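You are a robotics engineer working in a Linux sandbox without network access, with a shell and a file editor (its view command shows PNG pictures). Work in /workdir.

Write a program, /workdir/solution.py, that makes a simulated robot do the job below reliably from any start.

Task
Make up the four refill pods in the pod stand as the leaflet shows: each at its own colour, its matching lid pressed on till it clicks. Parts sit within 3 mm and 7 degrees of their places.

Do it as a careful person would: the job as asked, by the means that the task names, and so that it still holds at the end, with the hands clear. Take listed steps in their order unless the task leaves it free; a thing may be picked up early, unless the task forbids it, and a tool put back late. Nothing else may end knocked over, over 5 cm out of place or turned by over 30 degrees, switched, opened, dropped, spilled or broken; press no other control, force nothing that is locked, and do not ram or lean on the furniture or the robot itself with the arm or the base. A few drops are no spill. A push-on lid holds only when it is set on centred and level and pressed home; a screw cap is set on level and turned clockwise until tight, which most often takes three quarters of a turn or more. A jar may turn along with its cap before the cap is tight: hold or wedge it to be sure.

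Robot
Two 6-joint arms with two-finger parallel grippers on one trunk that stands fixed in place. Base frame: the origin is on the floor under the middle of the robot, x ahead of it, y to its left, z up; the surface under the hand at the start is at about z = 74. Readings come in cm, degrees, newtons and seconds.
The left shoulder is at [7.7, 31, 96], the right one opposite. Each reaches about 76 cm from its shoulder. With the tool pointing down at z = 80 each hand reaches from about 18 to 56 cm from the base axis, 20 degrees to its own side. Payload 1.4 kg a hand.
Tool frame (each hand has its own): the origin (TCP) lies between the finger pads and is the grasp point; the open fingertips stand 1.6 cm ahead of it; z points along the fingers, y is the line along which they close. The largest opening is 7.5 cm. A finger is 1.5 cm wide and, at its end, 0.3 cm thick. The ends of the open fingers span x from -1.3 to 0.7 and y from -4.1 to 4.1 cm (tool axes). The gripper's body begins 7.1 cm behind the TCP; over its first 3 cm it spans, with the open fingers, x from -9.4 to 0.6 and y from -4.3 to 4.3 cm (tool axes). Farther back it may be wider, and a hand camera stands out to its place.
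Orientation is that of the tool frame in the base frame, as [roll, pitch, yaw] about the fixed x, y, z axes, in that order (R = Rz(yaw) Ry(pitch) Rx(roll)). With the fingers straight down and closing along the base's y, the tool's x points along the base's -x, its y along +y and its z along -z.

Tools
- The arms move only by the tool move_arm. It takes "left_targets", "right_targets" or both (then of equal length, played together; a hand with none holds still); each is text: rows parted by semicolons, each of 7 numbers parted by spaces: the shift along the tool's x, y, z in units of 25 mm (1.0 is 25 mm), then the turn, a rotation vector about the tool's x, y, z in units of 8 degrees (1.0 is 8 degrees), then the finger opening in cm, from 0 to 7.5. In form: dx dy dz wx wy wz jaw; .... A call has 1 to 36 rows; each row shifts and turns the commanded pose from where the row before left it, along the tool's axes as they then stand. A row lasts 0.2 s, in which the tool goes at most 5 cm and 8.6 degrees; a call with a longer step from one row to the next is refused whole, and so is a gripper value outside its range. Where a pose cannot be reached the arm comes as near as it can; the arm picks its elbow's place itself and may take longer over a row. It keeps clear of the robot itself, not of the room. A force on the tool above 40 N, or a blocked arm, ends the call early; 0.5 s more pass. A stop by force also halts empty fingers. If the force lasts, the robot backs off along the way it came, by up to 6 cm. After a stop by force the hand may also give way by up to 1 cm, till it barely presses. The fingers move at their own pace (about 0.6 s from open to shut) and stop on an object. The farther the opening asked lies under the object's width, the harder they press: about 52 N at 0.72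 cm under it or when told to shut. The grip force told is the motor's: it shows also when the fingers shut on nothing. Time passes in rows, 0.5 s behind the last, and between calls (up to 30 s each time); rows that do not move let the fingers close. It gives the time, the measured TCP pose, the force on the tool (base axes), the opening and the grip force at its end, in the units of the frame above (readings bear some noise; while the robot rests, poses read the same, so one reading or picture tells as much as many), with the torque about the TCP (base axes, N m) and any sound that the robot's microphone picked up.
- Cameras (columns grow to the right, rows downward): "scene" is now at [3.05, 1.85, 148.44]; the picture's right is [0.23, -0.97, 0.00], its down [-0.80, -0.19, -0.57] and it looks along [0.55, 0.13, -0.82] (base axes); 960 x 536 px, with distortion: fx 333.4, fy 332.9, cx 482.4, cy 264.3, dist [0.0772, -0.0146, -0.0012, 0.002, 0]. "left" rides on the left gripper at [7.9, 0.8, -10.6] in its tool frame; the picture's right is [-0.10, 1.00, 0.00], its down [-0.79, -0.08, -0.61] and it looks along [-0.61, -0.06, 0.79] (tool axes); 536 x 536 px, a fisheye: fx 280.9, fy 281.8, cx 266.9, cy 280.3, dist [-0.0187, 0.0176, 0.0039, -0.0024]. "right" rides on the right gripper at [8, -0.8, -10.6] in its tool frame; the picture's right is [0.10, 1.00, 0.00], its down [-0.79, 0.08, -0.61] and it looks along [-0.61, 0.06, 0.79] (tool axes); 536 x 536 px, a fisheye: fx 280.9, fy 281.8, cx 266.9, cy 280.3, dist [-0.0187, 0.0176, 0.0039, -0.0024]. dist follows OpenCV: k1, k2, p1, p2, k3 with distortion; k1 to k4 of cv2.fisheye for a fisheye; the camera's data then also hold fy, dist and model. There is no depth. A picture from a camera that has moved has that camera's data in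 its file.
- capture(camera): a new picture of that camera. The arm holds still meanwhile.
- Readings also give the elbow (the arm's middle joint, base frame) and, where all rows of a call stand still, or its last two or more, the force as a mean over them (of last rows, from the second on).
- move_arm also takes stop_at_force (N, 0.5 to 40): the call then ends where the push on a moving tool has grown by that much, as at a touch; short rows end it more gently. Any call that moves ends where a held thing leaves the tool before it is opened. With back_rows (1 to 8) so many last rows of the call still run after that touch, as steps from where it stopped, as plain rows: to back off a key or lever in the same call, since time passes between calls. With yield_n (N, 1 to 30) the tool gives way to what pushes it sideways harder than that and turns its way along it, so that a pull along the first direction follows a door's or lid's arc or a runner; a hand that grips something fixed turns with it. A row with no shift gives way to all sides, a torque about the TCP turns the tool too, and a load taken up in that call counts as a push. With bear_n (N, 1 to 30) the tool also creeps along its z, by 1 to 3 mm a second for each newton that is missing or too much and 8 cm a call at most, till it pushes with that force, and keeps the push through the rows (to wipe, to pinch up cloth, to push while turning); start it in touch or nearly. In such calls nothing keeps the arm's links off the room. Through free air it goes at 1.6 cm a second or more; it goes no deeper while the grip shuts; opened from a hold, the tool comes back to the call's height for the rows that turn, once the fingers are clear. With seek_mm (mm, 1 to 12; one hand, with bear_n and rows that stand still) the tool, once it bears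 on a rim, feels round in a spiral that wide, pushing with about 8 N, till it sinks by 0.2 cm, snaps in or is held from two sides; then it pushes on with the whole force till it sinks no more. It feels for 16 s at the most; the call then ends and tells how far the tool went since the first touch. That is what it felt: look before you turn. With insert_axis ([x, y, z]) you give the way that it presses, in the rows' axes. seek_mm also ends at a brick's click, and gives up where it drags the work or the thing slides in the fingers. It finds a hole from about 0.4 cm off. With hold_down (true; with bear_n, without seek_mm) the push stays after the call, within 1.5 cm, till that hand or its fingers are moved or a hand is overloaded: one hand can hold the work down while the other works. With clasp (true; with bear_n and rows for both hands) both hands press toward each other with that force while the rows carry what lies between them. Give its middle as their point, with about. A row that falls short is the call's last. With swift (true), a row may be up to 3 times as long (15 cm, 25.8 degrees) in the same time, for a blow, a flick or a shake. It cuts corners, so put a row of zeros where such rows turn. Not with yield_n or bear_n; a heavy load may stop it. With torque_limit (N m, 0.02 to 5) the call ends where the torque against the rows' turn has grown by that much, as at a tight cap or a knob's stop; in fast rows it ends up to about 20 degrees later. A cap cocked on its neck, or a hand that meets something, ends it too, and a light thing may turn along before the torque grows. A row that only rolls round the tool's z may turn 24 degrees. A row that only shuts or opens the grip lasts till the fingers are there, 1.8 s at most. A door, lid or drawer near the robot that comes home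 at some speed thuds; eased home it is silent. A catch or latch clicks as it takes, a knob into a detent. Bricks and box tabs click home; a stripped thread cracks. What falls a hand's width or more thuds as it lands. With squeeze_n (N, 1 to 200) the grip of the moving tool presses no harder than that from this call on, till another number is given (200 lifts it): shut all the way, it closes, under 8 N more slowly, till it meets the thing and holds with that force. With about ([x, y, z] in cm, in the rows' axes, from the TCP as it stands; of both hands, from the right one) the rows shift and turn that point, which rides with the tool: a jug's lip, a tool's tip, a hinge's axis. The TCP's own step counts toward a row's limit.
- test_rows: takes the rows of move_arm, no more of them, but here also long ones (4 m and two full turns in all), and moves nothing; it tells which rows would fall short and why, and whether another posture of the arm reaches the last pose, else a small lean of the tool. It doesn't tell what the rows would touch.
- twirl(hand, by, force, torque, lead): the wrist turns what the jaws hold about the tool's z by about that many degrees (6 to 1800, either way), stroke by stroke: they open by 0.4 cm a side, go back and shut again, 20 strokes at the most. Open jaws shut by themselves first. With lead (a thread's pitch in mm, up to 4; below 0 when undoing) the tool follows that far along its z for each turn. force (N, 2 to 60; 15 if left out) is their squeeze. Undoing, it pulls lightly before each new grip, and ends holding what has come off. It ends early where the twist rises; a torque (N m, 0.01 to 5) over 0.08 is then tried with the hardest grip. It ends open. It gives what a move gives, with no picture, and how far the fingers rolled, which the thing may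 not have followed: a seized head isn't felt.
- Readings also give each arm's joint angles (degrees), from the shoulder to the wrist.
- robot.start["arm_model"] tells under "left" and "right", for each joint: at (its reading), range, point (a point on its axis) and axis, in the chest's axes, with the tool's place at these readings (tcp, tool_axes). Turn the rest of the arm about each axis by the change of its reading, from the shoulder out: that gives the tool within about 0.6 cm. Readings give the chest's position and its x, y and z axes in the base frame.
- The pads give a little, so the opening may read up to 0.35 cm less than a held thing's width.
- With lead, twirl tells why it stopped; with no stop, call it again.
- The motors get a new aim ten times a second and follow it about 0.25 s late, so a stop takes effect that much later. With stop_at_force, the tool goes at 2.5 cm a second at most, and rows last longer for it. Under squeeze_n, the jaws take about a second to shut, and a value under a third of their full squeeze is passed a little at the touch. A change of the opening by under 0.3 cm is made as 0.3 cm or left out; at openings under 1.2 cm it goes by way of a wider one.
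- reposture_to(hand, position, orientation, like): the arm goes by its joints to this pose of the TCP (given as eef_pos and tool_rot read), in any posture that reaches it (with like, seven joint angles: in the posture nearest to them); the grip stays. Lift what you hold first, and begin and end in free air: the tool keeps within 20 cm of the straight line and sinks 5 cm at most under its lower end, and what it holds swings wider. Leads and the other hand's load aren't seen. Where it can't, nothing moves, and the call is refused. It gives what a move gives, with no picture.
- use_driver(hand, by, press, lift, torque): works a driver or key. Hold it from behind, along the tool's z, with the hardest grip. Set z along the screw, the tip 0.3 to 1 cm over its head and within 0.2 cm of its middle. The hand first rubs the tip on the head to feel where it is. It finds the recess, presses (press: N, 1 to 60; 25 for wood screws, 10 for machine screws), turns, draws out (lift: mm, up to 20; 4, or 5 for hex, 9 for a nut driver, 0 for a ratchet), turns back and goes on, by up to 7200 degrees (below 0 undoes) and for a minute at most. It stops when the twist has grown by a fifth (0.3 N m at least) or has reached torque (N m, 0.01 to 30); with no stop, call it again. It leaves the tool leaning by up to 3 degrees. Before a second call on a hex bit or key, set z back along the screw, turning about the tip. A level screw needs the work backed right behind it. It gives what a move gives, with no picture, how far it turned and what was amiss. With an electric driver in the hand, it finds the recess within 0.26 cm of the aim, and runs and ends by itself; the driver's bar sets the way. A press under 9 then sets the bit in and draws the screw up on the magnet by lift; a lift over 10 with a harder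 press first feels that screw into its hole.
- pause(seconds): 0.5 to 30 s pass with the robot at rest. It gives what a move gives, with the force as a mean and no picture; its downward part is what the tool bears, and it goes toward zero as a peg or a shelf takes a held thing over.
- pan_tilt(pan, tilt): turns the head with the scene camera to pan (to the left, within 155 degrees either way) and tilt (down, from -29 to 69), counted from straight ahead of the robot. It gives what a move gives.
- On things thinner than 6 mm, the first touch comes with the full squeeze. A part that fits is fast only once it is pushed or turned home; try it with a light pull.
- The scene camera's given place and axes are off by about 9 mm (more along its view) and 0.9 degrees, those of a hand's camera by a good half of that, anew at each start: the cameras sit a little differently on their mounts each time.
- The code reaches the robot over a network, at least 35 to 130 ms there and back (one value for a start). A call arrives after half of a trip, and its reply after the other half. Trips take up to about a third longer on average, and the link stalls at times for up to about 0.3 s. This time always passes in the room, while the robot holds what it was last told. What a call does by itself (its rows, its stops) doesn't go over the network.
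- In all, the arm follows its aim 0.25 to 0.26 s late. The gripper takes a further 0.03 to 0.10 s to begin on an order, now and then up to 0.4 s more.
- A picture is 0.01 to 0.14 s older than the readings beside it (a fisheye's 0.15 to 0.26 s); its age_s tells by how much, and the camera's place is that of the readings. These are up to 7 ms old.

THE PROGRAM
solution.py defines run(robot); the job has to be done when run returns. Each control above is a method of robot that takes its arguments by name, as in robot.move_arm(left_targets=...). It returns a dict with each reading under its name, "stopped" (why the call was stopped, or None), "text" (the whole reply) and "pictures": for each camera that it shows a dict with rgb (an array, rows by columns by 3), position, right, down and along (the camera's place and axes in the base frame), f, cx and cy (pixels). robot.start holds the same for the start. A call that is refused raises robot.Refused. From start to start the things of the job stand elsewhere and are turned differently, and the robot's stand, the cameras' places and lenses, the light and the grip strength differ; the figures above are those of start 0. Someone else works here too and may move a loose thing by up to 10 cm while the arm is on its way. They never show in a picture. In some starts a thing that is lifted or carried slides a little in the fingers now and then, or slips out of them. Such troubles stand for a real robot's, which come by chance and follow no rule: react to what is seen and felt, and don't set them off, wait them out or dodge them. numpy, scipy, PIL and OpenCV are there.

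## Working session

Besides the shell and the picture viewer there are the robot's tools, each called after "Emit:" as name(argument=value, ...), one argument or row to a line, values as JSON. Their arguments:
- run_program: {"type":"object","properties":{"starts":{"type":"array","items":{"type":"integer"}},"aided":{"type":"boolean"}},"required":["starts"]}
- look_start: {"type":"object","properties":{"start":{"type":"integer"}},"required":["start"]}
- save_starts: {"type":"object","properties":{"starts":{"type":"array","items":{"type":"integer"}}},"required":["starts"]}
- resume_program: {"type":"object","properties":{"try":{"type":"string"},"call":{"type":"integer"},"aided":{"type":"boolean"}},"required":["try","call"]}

Start 0 reads:
time: 0.0
left_eef_pos: [27.15, 44.84, 96.43]
left_tool_rot: [179.7, -0.2, -179.7]
left_wrist_force: [0.3, -0.6, 0.2]
left_moment: [-0.01, -0.02, -0.01]
left_grip_width: 7.5
left_finger_force: 0.1
left_joint angles: [-30.0, 5.3, 0.0, 102.7, 72.1, 90.4, -29.7]
left_elbow: [9.79, 32.2, 122.32]
right_eef_pos: [33.94, -20.26, 96.52]
right_tool_rot: [179.6, 0.2, -179.8]
right_wrist_force: [-0.6, 0.3, -0.1]
right_moment: [0.02, 0.01, -0.03]
right_grip_width: 7.5
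right_finger_force: 0.1
right_joint angles: [16.6, 14.1, 0.0, 92.0, 73.6, 89.7, 16.4]
right_elbow: [14.12, -27.59, 121.59]
chest position: [-0.01, 0.02, 95.99]
chest axes: [[1.0, 0.0, 0.0], [0.0, 1.0, 0.0], [0.0, 0.0, 1.0]]
head pan, tilt: [13.6, 55.6]
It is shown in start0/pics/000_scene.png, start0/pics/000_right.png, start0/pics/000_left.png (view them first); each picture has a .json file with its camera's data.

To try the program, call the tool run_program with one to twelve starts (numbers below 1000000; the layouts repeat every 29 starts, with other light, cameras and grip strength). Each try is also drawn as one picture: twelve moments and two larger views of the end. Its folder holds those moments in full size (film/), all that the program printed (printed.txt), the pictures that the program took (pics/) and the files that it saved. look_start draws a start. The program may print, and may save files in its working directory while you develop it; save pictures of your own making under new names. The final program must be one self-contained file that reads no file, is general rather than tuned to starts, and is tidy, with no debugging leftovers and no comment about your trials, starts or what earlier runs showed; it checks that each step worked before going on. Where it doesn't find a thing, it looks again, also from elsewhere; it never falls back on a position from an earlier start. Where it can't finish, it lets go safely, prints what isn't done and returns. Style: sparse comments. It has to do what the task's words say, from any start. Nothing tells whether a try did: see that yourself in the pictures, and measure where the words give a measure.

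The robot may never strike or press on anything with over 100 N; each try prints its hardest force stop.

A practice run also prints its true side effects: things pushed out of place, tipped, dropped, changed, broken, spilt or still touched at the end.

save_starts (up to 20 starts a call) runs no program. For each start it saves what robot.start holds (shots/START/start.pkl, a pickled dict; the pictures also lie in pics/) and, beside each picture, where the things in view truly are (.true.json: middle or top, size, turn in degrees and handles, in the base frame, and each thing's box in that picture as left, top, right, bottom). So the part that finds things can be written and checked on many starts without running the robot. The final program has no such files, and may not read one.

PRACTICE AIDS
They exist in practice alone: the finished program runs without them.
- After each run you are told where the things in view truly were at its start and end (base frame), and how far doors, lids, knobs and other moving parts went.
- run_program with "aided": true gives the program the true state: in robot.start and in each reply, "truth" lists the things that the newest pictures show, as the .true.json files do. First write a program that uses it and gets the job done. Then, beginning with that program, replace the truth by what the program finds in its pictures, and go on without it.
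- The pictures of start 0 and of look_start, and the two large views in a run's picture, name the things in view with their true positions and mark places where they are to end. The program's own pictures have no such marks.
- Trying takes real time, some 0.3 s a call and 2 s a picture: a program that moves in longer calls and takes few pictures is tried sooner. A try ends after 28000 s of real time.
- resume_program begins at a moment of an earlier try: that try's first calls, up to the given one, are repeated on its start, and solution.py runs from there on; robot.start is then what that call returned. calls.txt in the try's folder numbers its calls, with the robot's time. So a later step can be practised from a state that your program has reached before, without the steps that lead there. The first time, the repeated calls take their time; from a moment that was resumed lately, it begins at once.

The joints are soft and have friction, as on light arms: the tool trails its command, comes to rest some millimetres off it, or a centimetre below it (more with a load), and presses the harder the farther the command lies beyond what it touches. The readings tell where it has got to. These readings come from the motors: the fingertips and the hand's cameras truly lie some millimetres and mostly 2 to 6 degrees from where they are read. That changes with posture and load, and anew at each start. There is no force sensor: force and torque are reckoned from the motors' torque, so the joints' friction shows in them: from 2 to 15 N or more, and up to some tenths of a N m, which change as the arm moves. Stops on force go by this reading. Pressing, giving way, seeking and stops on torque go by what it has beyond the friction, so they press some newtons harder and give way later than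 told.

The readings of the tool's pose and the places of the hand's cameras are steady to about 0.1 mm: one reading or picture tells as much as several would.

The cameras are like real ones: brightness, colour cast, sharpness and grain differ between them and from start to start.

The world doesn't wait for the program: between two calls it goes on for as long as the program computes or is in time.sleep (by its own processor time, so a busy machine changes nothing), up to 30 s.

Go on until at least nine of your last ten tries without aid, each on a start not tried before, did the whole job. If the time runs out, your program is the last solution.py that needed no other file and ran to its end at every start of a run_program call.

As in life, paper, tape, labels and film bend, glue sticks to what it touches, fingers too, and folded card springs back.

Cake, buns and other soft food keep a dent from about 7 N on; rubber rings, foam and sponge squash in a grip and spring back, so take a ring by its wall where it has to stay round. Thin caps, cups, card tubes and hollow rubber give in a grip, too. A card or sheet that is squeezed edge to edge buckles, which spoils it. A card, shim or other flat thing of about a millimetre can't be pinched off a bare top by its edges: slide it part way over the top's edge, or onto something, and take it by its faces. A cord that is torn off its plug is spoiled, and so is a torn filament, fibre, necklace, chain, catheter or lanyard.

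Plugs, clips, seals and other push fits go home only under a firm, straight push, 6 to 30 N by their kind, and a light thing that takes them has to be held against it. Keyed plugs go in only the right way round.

```bash
cd /workdir; ls -laR . | head -50; for f in start0/pics/*.json; do echo $f; cat $f; echo; done; nproc; free -g; python3 -c "import cv2, scipy, numpy, sys; print(cv2.__version__, scipy.__version__, numpy.__version__, sys.version)"
```

```text
.:
total 16
drwxr-xr-x  4 agent agent 4096 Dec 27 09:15 .
drwxr-xr-x 22 root  root  4096 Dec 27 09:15 ..
drwxr-xr-x  2 agent agent 4096 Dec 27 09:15 pics
drwxr-xr-x  3 agent agent 4096 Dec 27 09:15 start0

./pics:
total 8
drwxr-xr-x 2 agent agent 4096 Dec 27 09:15 .
drwxr-xr-x 4 agent agent 4096 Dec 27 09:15 ..

./start0:
total 12
drwxr-xr-x 3 agent agent 4096 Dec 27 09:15 .
drwxr-xr-x 4 agent agent 4096 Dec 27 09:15 ..
drwxr-xr-x 2 agent agent 4096 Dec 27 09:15 pics

./start0/pics:
total 1384
drwxr-xr-x 2 agent agent   4096 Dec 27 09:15 .
drwxr-xr-x 3 agent agent   4096 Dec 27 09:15 ..
-rw-r--r-- 1 agent agent    274 Jan  1  1970 000_left.json
-rw-r--r-- 1 agent agent 363381 Jan  1  1970 000_left.png
-rw-r--r-- 1 agent agent    274 Jan  1  1970 000_right.json
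-rw-r--r-- 1 agent agent 318303 Jan  1  1970 000_right.png
-rw-r--r-- 1 agent agent    271 Jan  1  1970 000_scene.json
-rw-r--r-- 1 agent agent 710608 Jan  1  1970 000_scene.png
start0/pics/000_left.json
{"position": [19.26, 45.55, 107.12], "right": [0.0927, 0.9957, 0.0045], "down": [0.7907, -0.0764, 0.6075], "along": [0.6051, -0.0528, -0.7944], "f": 280.9, "cx": 266.9, "cy": 280.3, "fy": 281.8, "dist": [-0.0187, 0.0176, 0.0039, -0.0024], "model": "fisheye", "age_s": 0.155}
start0/pics/000_right.json
{"position": [25.94, -21.19, 107.09], "right": [-0.1012, 0.9949, 0.0061], "down": [0.7849, 0.0761, 0.6149], "along": [0.6113, 0.0671, -0.7885], "f": 280.9, "cx": 266.9, "cy": 280.3, "fy": 281.8, "dist": [-0.0187, 0.0176, 0.0039, -0.0024], "model": "fisheye", "age_s": 0.213}
start0/pics/000_scene.json
{"position": [3.05, 1.85, 148.44], "right": [0.2347, -0.9721, 0.0], "down": [-0.8018, -0.1936, -0.5654], "along": [0.5496, 0.1327, -0.8248], "f": 333.4, "cx": 482.4, "cy": 264.3, "fy": 332.9, "dist": [0.0772, -0.0146, -0.0012, 0.002, 0], "model": "radial", "age_s": 0.05}
2
               total        used        free      shared  buff/cache   available
Mem:               3           0           3           0           0           3
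Swap:              0           0           0
4.12.0 1.16.1 2.3.5 3.13.15 (main, Aug  5 2026, 12:25:43) [GCC 15.3.0]
```

View /workdir/start0/pics/000_scene.png

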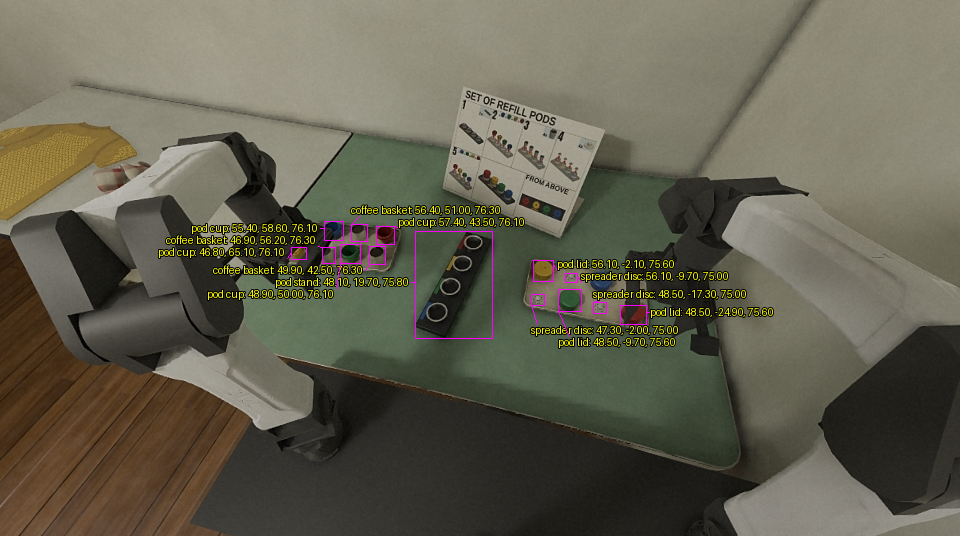

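View /workdir/start0/pics/000_right.png

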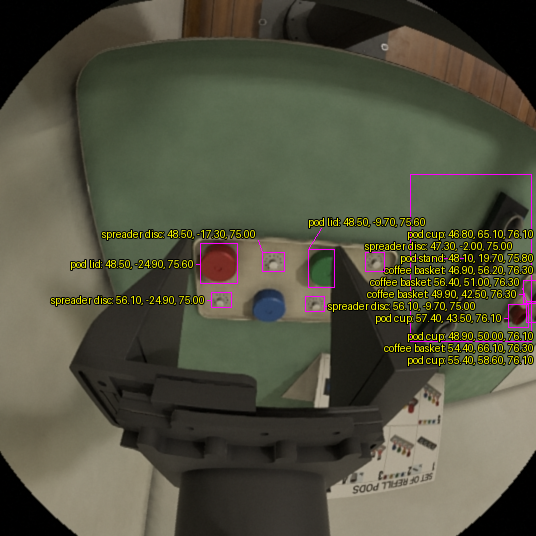

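View /workdir/start0/pics/000_left.png

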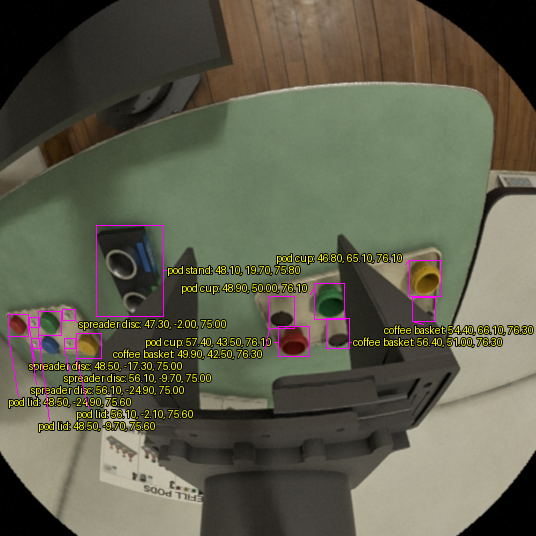

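Emit:
save_starts(
  starts=[0,1,2,3,4,5,6,7,8,9,10,11,12,13,14,15,16,17,18,19],
)

```text
shots/0: start.pkl, pics/000_scene.true.json, pics/000_right.true.json, pics/000_left.true.json
shots/1: start.pkl, pics/000_scene.true.json, pics/000_right.true.json, pics/000_left.true.json
shots/2: start.pkl, pics/000_scene.true.json, pics/000_right.true.json, pics/000_left.true.json
shots/3: start.pkl, pics/000_scene.true.json, pics/000_right.true.json, pics/000_left.true.json
shots/4: start.pkl, pics/000_scene.true.json, pics/000_right.true.json, pics/000_left.true.json
shots/5: start.pkl, pics/000_scene.true.json, pics/000_right.true.json, pics/000_left.true.json
shots/6: start.pkl, pics/000_scene.true.json, pics/000_right.true.json, pics/000_left.true.json
shots/7: start.pkl, pics/000_scene.true.json, pics/000_right.true.json, pics/000_left.true.json
shots/8: start.pkl, pics/000_scene.true.json, pics/000_right.true.json, pics/000_left.true.json
shots/9: start.pkl, pics/000_scene.true.json, pics/000_right.true.json, pics/000_left.true.json
shots/10: start.pkl, pics/000_scene.true.json, pics/000_right.true.json, pics/000_left.true.json
shots/11: start.pkl, pics/000_scene.true.json, pics/000_right.true.json, pics/000_left.true.json
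shots/12: start.pkl, pics/000_scene.true.json, pics/000_right.true.json, pics/000_left.true.json
shots/13: start.pkl, pics/000_scene.true.json, pics/000_right.true.json, pics/000_left.true.json
shots/14: start.pkl, pics/000_scene.true.json, pics/000_right.true.json, pics/000_left.true.json
shots/15: start.pkl, pics/000_scene.true.json, pics/000_right.true.json, pics/000_left.true.json
shots/16: start.pkl, pics/000_scene.true.json, pics/000_right.true.json, pics/000_left.true.json
shots/17: start.pkl, pics/000_scene.true.json, pics/000_right.true.json, pics/000_left.true.json
shots/18: start.pkl, pics/000_scene.true.json, pics/000_right.true.json, pics/000_left.true.json
shots/19: start.pkl, pics/000_scene.true.json, pics/000_right.true.json, pics/000_left.true.json
```

Emit:
look_start(
  start=1,
)

```text
time: 0.0
left_eef_pos: [27.28, 44.84, 96.48]
left_tool_rot: [179.5, 0.0, -179.7]
left_wrist_force: [0.6, 0.4, -0.1]
left_moment: [-0.03, -0.06, 0.0]
left_grip_width: 7.5
left_finger_force: 0.0
left_joint angles: [-29.8, 5.2, 0.0, 102.6, 71.9, 90.4, -29.5]
left_elbow: [9.8, 32.2, 122.29]
right_eef_pos: [33.85, -20.35, 96.54]
right_tool_rot: [179.7, 0.1, -179.8]
right_wrist_force: [0.3, -0.1, 0.0]
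right_moment: [0.02, 0.01, 0.0]
right_grip_width: 7.5
right_finger_force: 0.1
right_joint angles: [16.6, 14.0, 0.0, 92.1, 73.7, 89.7, 16.4]
right_elbow: [13.99, -27.59, 121.6]
chest position: [-0.0, -0.01, 96.0]
chest axes: [[1.0, 0.0, 0.0], [0.0, 1.0, 0.0], [0.0, 0.0, 1.0]]
head pan, tilt: [9.1, 57.6]
pictures: runs/002_start1/pics/000_scene.png, runs/002_start1/pics/000_right.png, runs/002_start1/pics/000_left.png
```

```bash
cd /workdir; ls -R shots/0; cat shots/0/pics/*.true.json; python3 -c "
import pickle
s=pickle.load(open('shots/0/start.pkl','rb'))
for k,v in s.items():
    if k=='pictures':
        for c,p in v.items(): print(c,{a:(b.shape if a=='rgb' else b) for a,b in p.items()})
    else: print(repr(k),v)
"
```

```text
shots/0:
pics
start.pkl

shots/0/pics:
000_left.json
000_left.png
000_left.true.json
000_right.json
000_right.png
000_right.true.json
000_scene.json
000_scene.png
000_scene.true.json
{"time_s": 0.0, "things": [{"name": "pod stand", "centre": [48.1, 19.7, 75.8], "size": [32.0, 8.0, 3.6], "yaw": 172.0, "tilt": 0, "foot_top_z": [74.0, 77.6], "box": [96, 225, 163, 316]}, {"name": "pod cup", "centre": [57.4, 43.5, 76.1], "size": [5.1, 5.1, 3.5], "yaw": 8.0, "tilt": 0, "foot_top_z": [74.4, 77.9], "box": [278, 326, 309, 356]}, {"name": "coffee basket", "centre": [46.9, 56.2, 76.3], "size": [3.7, 3.7, 3.8], "yaw": 162.0, "tilt": 0, "foot_top_z": [74.4, 78.2]}, {"name": "spreader disc", "centre": [47.3, -2.0, 75.0], "size": [3.1, 3.1, 1.2], "yaw": -21.0, "tilt": 0, "foot_top_z": [74.4, 75.6], "box": [62, 309, 75, 320]}, {"name": "pod cup", "centre": [46.8, 65.1, 76.1], "size": [5.1, 5.1, 3.5], "yaw": 8.0, "tilt": 0, "foot_top_z": [74.4, 77.9], "box": [409, 260, 441, 296]}, {"name": "coffee basket", "centre": [49.9, 42.5, 76.3], "size": [3.7, 3.7, 3.8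], "yaw": 8.0, "tilt": 0, "foot_top_z": [74.4, 78.2], "box": [269, 296, 294, 328]}, {"name": "spreader disc", "centre": [48.5, -17.3, 75.0], "size": [3.1, 3.1, 1.2], "yaw": 0.0, "tilt": 0, "foot_top_z": [74.4, 75.6], "box": [29, 317, 39, 327]}, {"name": "pod cup", "centre": [48.9, 50.0, 76.1], "size": [5.1, 5.1, 3.5], "yaw": 8.0, "tilt": 0, "foot_top_z": [74.4, 77.9], "box": [314, 283, 344, 319]}, {"name": "coffee basket", "centre": [54.4, 66.1, 76.3], "size": [3.7, 3.7, 3.8], "yaw": 8.0, "tilt": 0, "foot_top_z": [74.4, 78.2], "box": [412, 297, 435, 321]}, {"name": "spreader disc", "centre": [56.1, -9.7, 75.0], "size": [3.1, 3.1, 1.2], "yaw": 0.0, "tilt": 0, "foot_top_z": [74.4, 75.6], "box": [64, 338, 75, 348]}, {"name": "pod cup", "centre": [55.4, 58.6, 76.1], "size": [5.1, 5.1, 3.5], "yaw": 8.0, "tilt": 0, "foot_top_z": [74.4, 77.9]}, {"name": "coffee basket", "centre": [56.4, 51.0, 76.3], "size": [3.7, 3.7, 3.8], "yaw": 8.0, "tilt": 0, "foot_top_z": [74.4, 78.2], "box": [326, 318, 349, 348]}, {"name": "spreader disc", "centre": [56.1, -24.9, 75.0], "size": [3.1, 3.1, 1.2], "yaw": 0.0, "tilt": 0, "foot_top_z": [74.4, 75.6], "box": [31, 338, 41, 348]}, {"name": "pod lid", "centre": [48.5, -24.9, 75.6], "size": [5.1, 5.1, 2.4], "yaw": 0.0, "tilt": 0, "foot_top_z": [74.4, 76.7], "box": [8, 314, 28, 336]}, {"name": "pod lid", "centre": [56.1, -2.1, 75.6], "size": [5.1, 5.1, 2.4], "yaw": 0.0, "tilt": 0, "foot_top_z": [74.4, 76.7], "box": [76, 333, 101, 358]}, {"name": "pod lid", "centre": [48.5, -9.7, 75.6], "size": [5.1, 5.1, 2.4], "yaw": 0.0, "tilt": 0, "foot_top_z": [74.4, 76.7], "box": [38, 311, 61, 335]}]}{"time_s": 0.0, "things": [{"name": "pod stand", "centre": [48.1, 19.7, 75.8], "size": [32.0, 8.0, 3.6], "yaw": 172.0, "tilt": 0, "foot_top_z": [74.0, 77.6], "box":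 [410, 174, 531, 341]}, {"name": "pod cup", "centre": [57.4, 43.5, 76.1], "size": [5.1, 5.1, 3.5], "yaw": 8.0, "tilt": 0, "foot_top_z": [74.4, 77.9], "box": [508, 304, 528, 327]}, {"name": "coffee basket", "centre": [46.9, 56.2, 76.3], "size": [3.7, 3.7, 3.8], "yaw": 162.0, "tilt": 0, "foot_top_z": [74.4, 78.2], "box": [554, 274, 571, 294]}, {"name": "spreader disc", "centre": [47.3, -2.0, 75.0], "size": [3.1, 3.1, 1.2], "yaw": -21.0, "tilt": 0, "foot_top_z": [74.4, 75.6], "box": [365, 252, 384, 271]}, {"name": "pod cup", "centre": [46.8, 65.1, 76.1], "size": [5.1, 5.1, 3.5], "yaw": 8.0, "tilt": 0, "foot_top_z": [74.4, 77.9], "box": [568, 274, 583, 294]}, {"name": "coffee basket", "centre": [49.9, 42.5, 76.3], "size": [3.7, 3.7, 3.8], "yaw": 8.0, "tilt": 0, "foot_top_z": [74.4, 78.2], "box": [523, 280, 542, 303]}, {"name": "spreader disc", "centre": [48.5, -17.3, 75.0], "size": [3.1, 3.1, 1.2], "yaw": 0.0, "tilt": 0, "foot_top_z": [74.4, 75.6], "box": [262, 252, 284, 271]}, {"name": "pod cup", "centre": [48.9, 50.0, 76.1], "size": [5.1, 5.1, 3.5], "yaw": 8.0, "tilt": 0, "foot_top_z": [74.4, 77.9], "box": [539, 278, 558, 300]}, {"name": "coffee basket", "centre": [54.4, 66.1, 76.3], "size": [3.7, 3.7, 3.8], "yaw": 8.0, "tilt": 0, "foot_top_z": [74.4, 78.2], "box": [554, 296, 570, 315]}, {"name": "spreader disc", "centre": [56.1, -9.7, 75.0], "size": [3.1, 3.1, 1.2], "yaw": 0.0, "tilt": 0, "foot_top_z": [74.4, 75.6], "box": [305, 296, 324, 311]}, {"name": "pod cup", "centre": [55.4, 58.6, 76.1], "size": [5.1, 5.1, 3.5], "yaw": 8.0, "tilt": 0, "foot_top_z": [74.4, 77.9], "box": [540, 298, 558, 319]}, {"name": "coffee basket", "centre": [56.4, 51.0, 76.3], "size": [3.7, 3.7, 3.8], "yaw": 8.0, "tilt": 0, "foot_top_z": [74.4, 78.2], "box": [526, 301, 544, 322]}, {"name": "spreader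 disc", "centre": [56.1, -24.9, 75.0], "size": [3.1, 3.1, 1.2], "yaw": 0.0, "tilt": 0, "foot_top_z": [74.4, 75.6], "box": [211, 292, 231, 307]}, {"name": "pod lid", "centre": [48.5, -24.9, 75.6], "size": [5.1, 5.1, 2.4], "yaw": 0.0, "tilt": 0, "foot_top_z": [74.4, 76.7], "box": [200, 243, 237, 283]}, {"name": "pod lid", "centre": [56.1, -2.1, 75.6], "size": [5.1, 5.1, 2.4], "yaw": 0.0, "tilt": 0, "foot_top_z": [74.4, 76.7]}, {"name": "pod lid", "centre": [48.5, -9.7, 75.6], "size": [5.1, 5.1, 2.4], "yaw": 0.0, "tilt": 0, "foot_top_z": [74.4, 76.7], "box": [308, 249, 334, 287]}]}{"time_s": 0.0, "things": [{"name": "pod stand", "centre": [48.1, 19.7, 75.8], "size": [32.0, 8.0, 3.6], "yaw": 172.0, "tilt": 0, "foot_top_z": [74.0, 77.6], "box": [415, 231, 492, 338]}, {"name": "pod cup", "centre": [57.4, 43.5, 76.1], "size": [5.1, 5.1, 3.5], "yaw": 8.0, "tilt": 0, "foot_top_z": [74.4, 77.9], "box": [376, 226, 394, 244]}, {"name": "coffee basket", "centre": [46.9, 56.2, 76.3], "size": [3.7, 3.7, 3.8], "yaw": 162.0, "tilt": 0, "foot_top_z": [74.4, 78.2], "box": [322, 247, 335, 263]}, {"name": "spreader disc", "centre": [47.3, -2.0, 75.0], "size": [3.1, 3.1, 1.2], "yaw": -21.0, "tilt": 0, "foot_top_z": [74.4, 75.6], "box": [531, 294, 544, 305]}, {"name": "pod cup", "centre": [46.8, 65.1, 76.1], "size": [5.1, 5.1, 3.5], "yaw": 8.0, "tilt": 0, "foot_top_z": [74.4, 77.9], "box": [291, 247, 306, 259]}, {"name": "coffee basket", "centre": [49.9, 42.5, 76.3], "size": [3.7, 3.7, 3.8], "yaw": 8.0, "tilt": 0, "foot_top_z": [74.4, 78.2], "box": [369, 246, 385, 264]}, {"name": "spreader disc", "centre": [48.5, -17.3, 75.0], "size": [3.1, 3.1, 1.2], "yaw": 0.0, "tilt": 0, "foot_top_z": [74.4, 75.6], "box": [593, 302, 606, 313]}, {"name": "pod cup", "centre": [48.9, 50.0, 76.1], "size": [5.1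, 5.1, 3.5], "yaw": 8.0, "tilt": 0, "foot_top_z": [74.4, 77.9], "box": [340, 244, 360, 263]}, {"name": "coffee basket", "centre": [54.4, 66.1, 76.3], "size": [3.7, 3.7, 3.8], "yaw": 8.0, "tilt": 0, "foot_top_z": [74.4, 78.2]}, {"name": "spreader disc", "centre": [56.1, -9.7, 75.0], "size": [3.1, 3.1, 1.2], "yaw": 0.0, "tilt": 0, "foot_top_z": [74.4, 75.6], "box": [565, 273, 577, 282]}, {"name": "pod cup", "centre": [55.4, 58.6, 76.1], "size": [5.1, 5.1, 3.5], "yaw": 8.0, "tilt": 0, "foot_top_z": [74.4, 77.9], "box": [324, 221, 343, 240]}, {"name": "coffee basket", "centre": [56.4, 51.0, 76.3], "size": [3.7, 3.7, 3.8], "yaw": 8.0, "tilt": 0, "foot_top_z": [74.4, 78.2], "box": [351, 224, 367, 241]}, {"name": "spreader disc", "centre": [56.1, -24.9, 75.0], "size": [3.1, 3.1, 1.2], "yaw": 0.0, "tilt": 0, "foot_top_z": [74.4, 75.6]}, {"name": "pod lid", "centre": [48.5, -24.9, 75.6], "size": [5.1, 5.1, 2.4], "yaw": 0.0, "tilt": 0, "foot_top_z": [74.4, 76.7], "box": [620, 305, 646, 324]}, {"name": "pod lid", "centre": [56.1, -2.1, 75.6], "size": [5.1, 5.1, 2.4], "yaw": 0.0, "tilt": 0, "foot_top_z": [74.4, 76.7], "box": [533, 260, 553, 281]}, {"name": "pod lid", "centre": [48.5, -9.7, 75.6], "size": [5.1, 5.1, 2.4], "yaw": 0.0, "tilt": 0, "foot_top_z": [74.4, 76.7], "box": [558, 289, 581, 311]}]}'stopped' None
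'text' time: 0.0
left_eef_pos: [27.15, 44.84, 96.43]
left_tool_rot: [179.7, -0.2, -179.7]
left_wrist_force: [0.3, -0.6, 0.2]
left_moment: [-0.01, -0.02, -0.01]
left_grip_width: 7.5
left_finger_force: 0.1
left_joint angles: [-30.0, 5.3, 0.0, 102.7, 72.1, 90.4, -29.7]
left_elbow: [9.79, 32.2, 122.32]
right_eef_pos: [33.94, -20.26, 96.52]
right_tool_rot: [179.6, 0.2, -179.8]
right_wrist_force: [-0.6, 0.3, -0.1]
right_moment: [0.02, 0.01, -0.03]
right_grip_width: 7.5
right_finger_force: 0.1
right_joint angles: [16.6, 14.1, 0.0, 92.0, 73.6, 89.7, 16.4]
right_elbow: [14.12, -27.59, 121.59]
chest position: [-0.01, 0.02, 95.99]
chest axes: [[1.0, 0.0, 0.0], [0.0, 1.0, 0.0], [0.0, 0.0, 1.0]]
head pan, tilt: [13.6, 55.6]
'time' 0.0
'left_eef_pos' [27.15, 44.84, 96.43]
'left_tool_rot' [179.7, -0.2, -179.7]
'left_wrist_force' [0.3, -0.6, 0.2]
'left_moment' [-0.01, -0.02, -0.01]
'left_grip_width' 7.5
'left_finger_force' 0.1
'left_joint angles' [-30.0, 5.3, 0.0, 102.7, 72.1, 90.4, -29.7]
'left_elbow' [9.79, 32.2, 122.32]
'right_eef_pos' [33.94, -20.26, 96.52]
'right_tool_rot' [179.6, 0.2, -179.8]
'right_wrist_force' [-0.6, 0.3, -0.1]
'right_moment' [0.02, 0.01, -0.03]
'right_grip_width' 7.5
'right_finger_force' 0.1
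'right_joint angles' [16.6, 14.1, 0.0, 92.0, 73.6, 89.7, 16.4]
'right_elbow' [14.12, -27.59, 121.59]
'chest position' [-0.01, 0.02, 95.99]
'chest axes' [[1.0, 0.0, 0.0], [0.0, 1.0, 0.0], [0.0, 0.0, 1.0]]
'head pan, tilt' [13.6, 55.6]
scene {'position': array([  3.05,   1.85, 148.44]), 'right': array([ 0.2347, -0.9721,  0.    ]), 'down': array([-0.8018, -0.1936, -0.5654]), 'along': array([ 0.5496,  0.1327, -0.8248]), 'f': 333.4, 'cx': 482.4, 'cy': 264.3, 'fy': 332.9, 'dist': array([ 0.0772, -0.0146, -0.0012,  0.002 ,  0.    ]), 'model': 'radial', 'age_s': 0.05, 'rgb': (536, 960, 3)}
right {'position': array([ 25.94, -21.19, 107.09]), 'right': array([-0.1012,  0.9949,  0.0061]), 'down': array([0.7849, 0.0761, 0.6149]), 'along': array([ 0.6113,  0.0671, -0.7885]), 'f': 280.9, 'cx': 266.9, 'cy': 280.3, 'fy': 281.8, 'dist': array([-0.0187,  0.0176,  0.0039, -0.0024]), 'model': 'fisheye', 'age_s': 0.213, 'rgb': (536, 536, 3)}
left {'position': array([ 19.26,  45.55, 107.12]), 'right': array([0.0927, 0.9957, 0.0045]), 'down': array([ 0.7907, -0.0764,  0.6075]), 'along': array([ 0.6051, -0.0528, -0.7944]), 'f': 280.9, 'cx': 266.9, 'cy': 280.3, 'fy': 281.8, 'dist': array([-0.0187,  0.0176,  0.0039, -0.0024]), 'model': 'fisheye', 'age_s': 0.155, 'rgb': (536, 536, 3)}
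'arm_model' {'left': {'at': [-29.95, 5.27, 0.0, 102.69, 72.1, 90.4, -29.69], 'range': [[-148.0, 173.0], [-88.0, 118.0], [0.0, 0.0], [2.0, 175.0], [-88.0, 88.0], [2.0, 178.0], [-118.0, 118.0]], 'point': [[6.0, 30.0, -4.09], [7.73, 31.0, 0.0], [7.73, 31.0, 0.0], [9.84, 32.21, 26.29], [31.63, 44.77, 24.44], [35.05, 46.74, 17.04], [31.61, 44.79, 13.51]], 'axis': [[0.0, 0.0, -1.0], [-0.4993, 0.8664, 0.0], [0.0, 0.0, 0.0], [-0.4993, 0.8664, 0.0], [-0.4993, 0.8664, 0.0], [0.8664, 0.4993, -0.001], [0.0043, -0.0056, 1.0]], 'slides': [False, False, False, False, False, False, False], 'tcp': [27.15, 44.84, 0.43], 'tool_axes': [[-1.0, -0.0046, 0.0043], [-0.0046, 1.0, 0.0056], [-0.0043, 0.0056, -1.0]]}, 'right': {'at': [16.65, 14.09, 0.0, 92.0, 73.59, 89.69, 16.45], 'range': [[-148.0, 173.0], [-88.0, 118.0], [0.0, 0.0], [2.0, 175.0], [-88.0, 88.0], [2.0, 178.0], [-118.0, 118.0]], 'point': [[6.0, -30.0, -4.09], [7.92, -29.42, 0.0], [7.92, -29.42, 0.0], [14.07, -27.58, 25.61], [38.22, -20.36, 24.58], [42.04, -19.22, 17.21], [38.27, -20.33, 13.65]], 'axis': [[0.0, 0.0, 1.0], [-0.2865, 0.9581, 0.0], [0.0, 0.0, 0.0], [-0.2865, 0.9581, 0.0], [-0.2865, 0.9581, 0.0], [-0.9581, -0.2865, -0.0057], [0.0039, 0.0068, -1.0]], 'slides': [False, False, False, False, False, False, False], 'tcp': [33.93, -20.25, 0.54], 'tool_axes': [[-1.0, -0.0036, -0.004], [-0.0036, 1.0, 0.0068], [0.0039, 0.0068, -1.0]]}}
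```

Emit:
save_starts(
  starts=[20,21,22,23,24,25,26,27,28],
)

```text
shots/20: start.pkl, pics/000_scene.true.json, pics/000_right.true.json, pics/000_left.true.json
shots/21: start.pkl, pics/000_scene.true.json, pics/000_right.true.json, pics/000_left.true.json
shots/22: start.pkl, pics/000_scene.true.json, pics/000_right.true.json, pics/000_left.true.json
shots/23: start.pkl, pics/000_scene.true.json, pics/000_right.true.json, pics/000_left.true.json
shots/24: start.pkl, pics/000_scene.true.json, pics/000_right.true.json, pics/000_left.true.json
shots/25: start.pkl, pics/000_scene.true.json, pics/000_right.true.json, pics/000_left.true.json
shots/26: start.pkl, pics/000_scene.true.json, pics/000_right.true.json, pics/000_left.true.json
shots/27: start.pkl, pics/000_scene.true.json, pics/000_right.true.json, pics/000_left.true.json
shots/28: start.pkl, pics/000_scene.true.json, pics/000_right.true.json, pics/000_left.true.json
```

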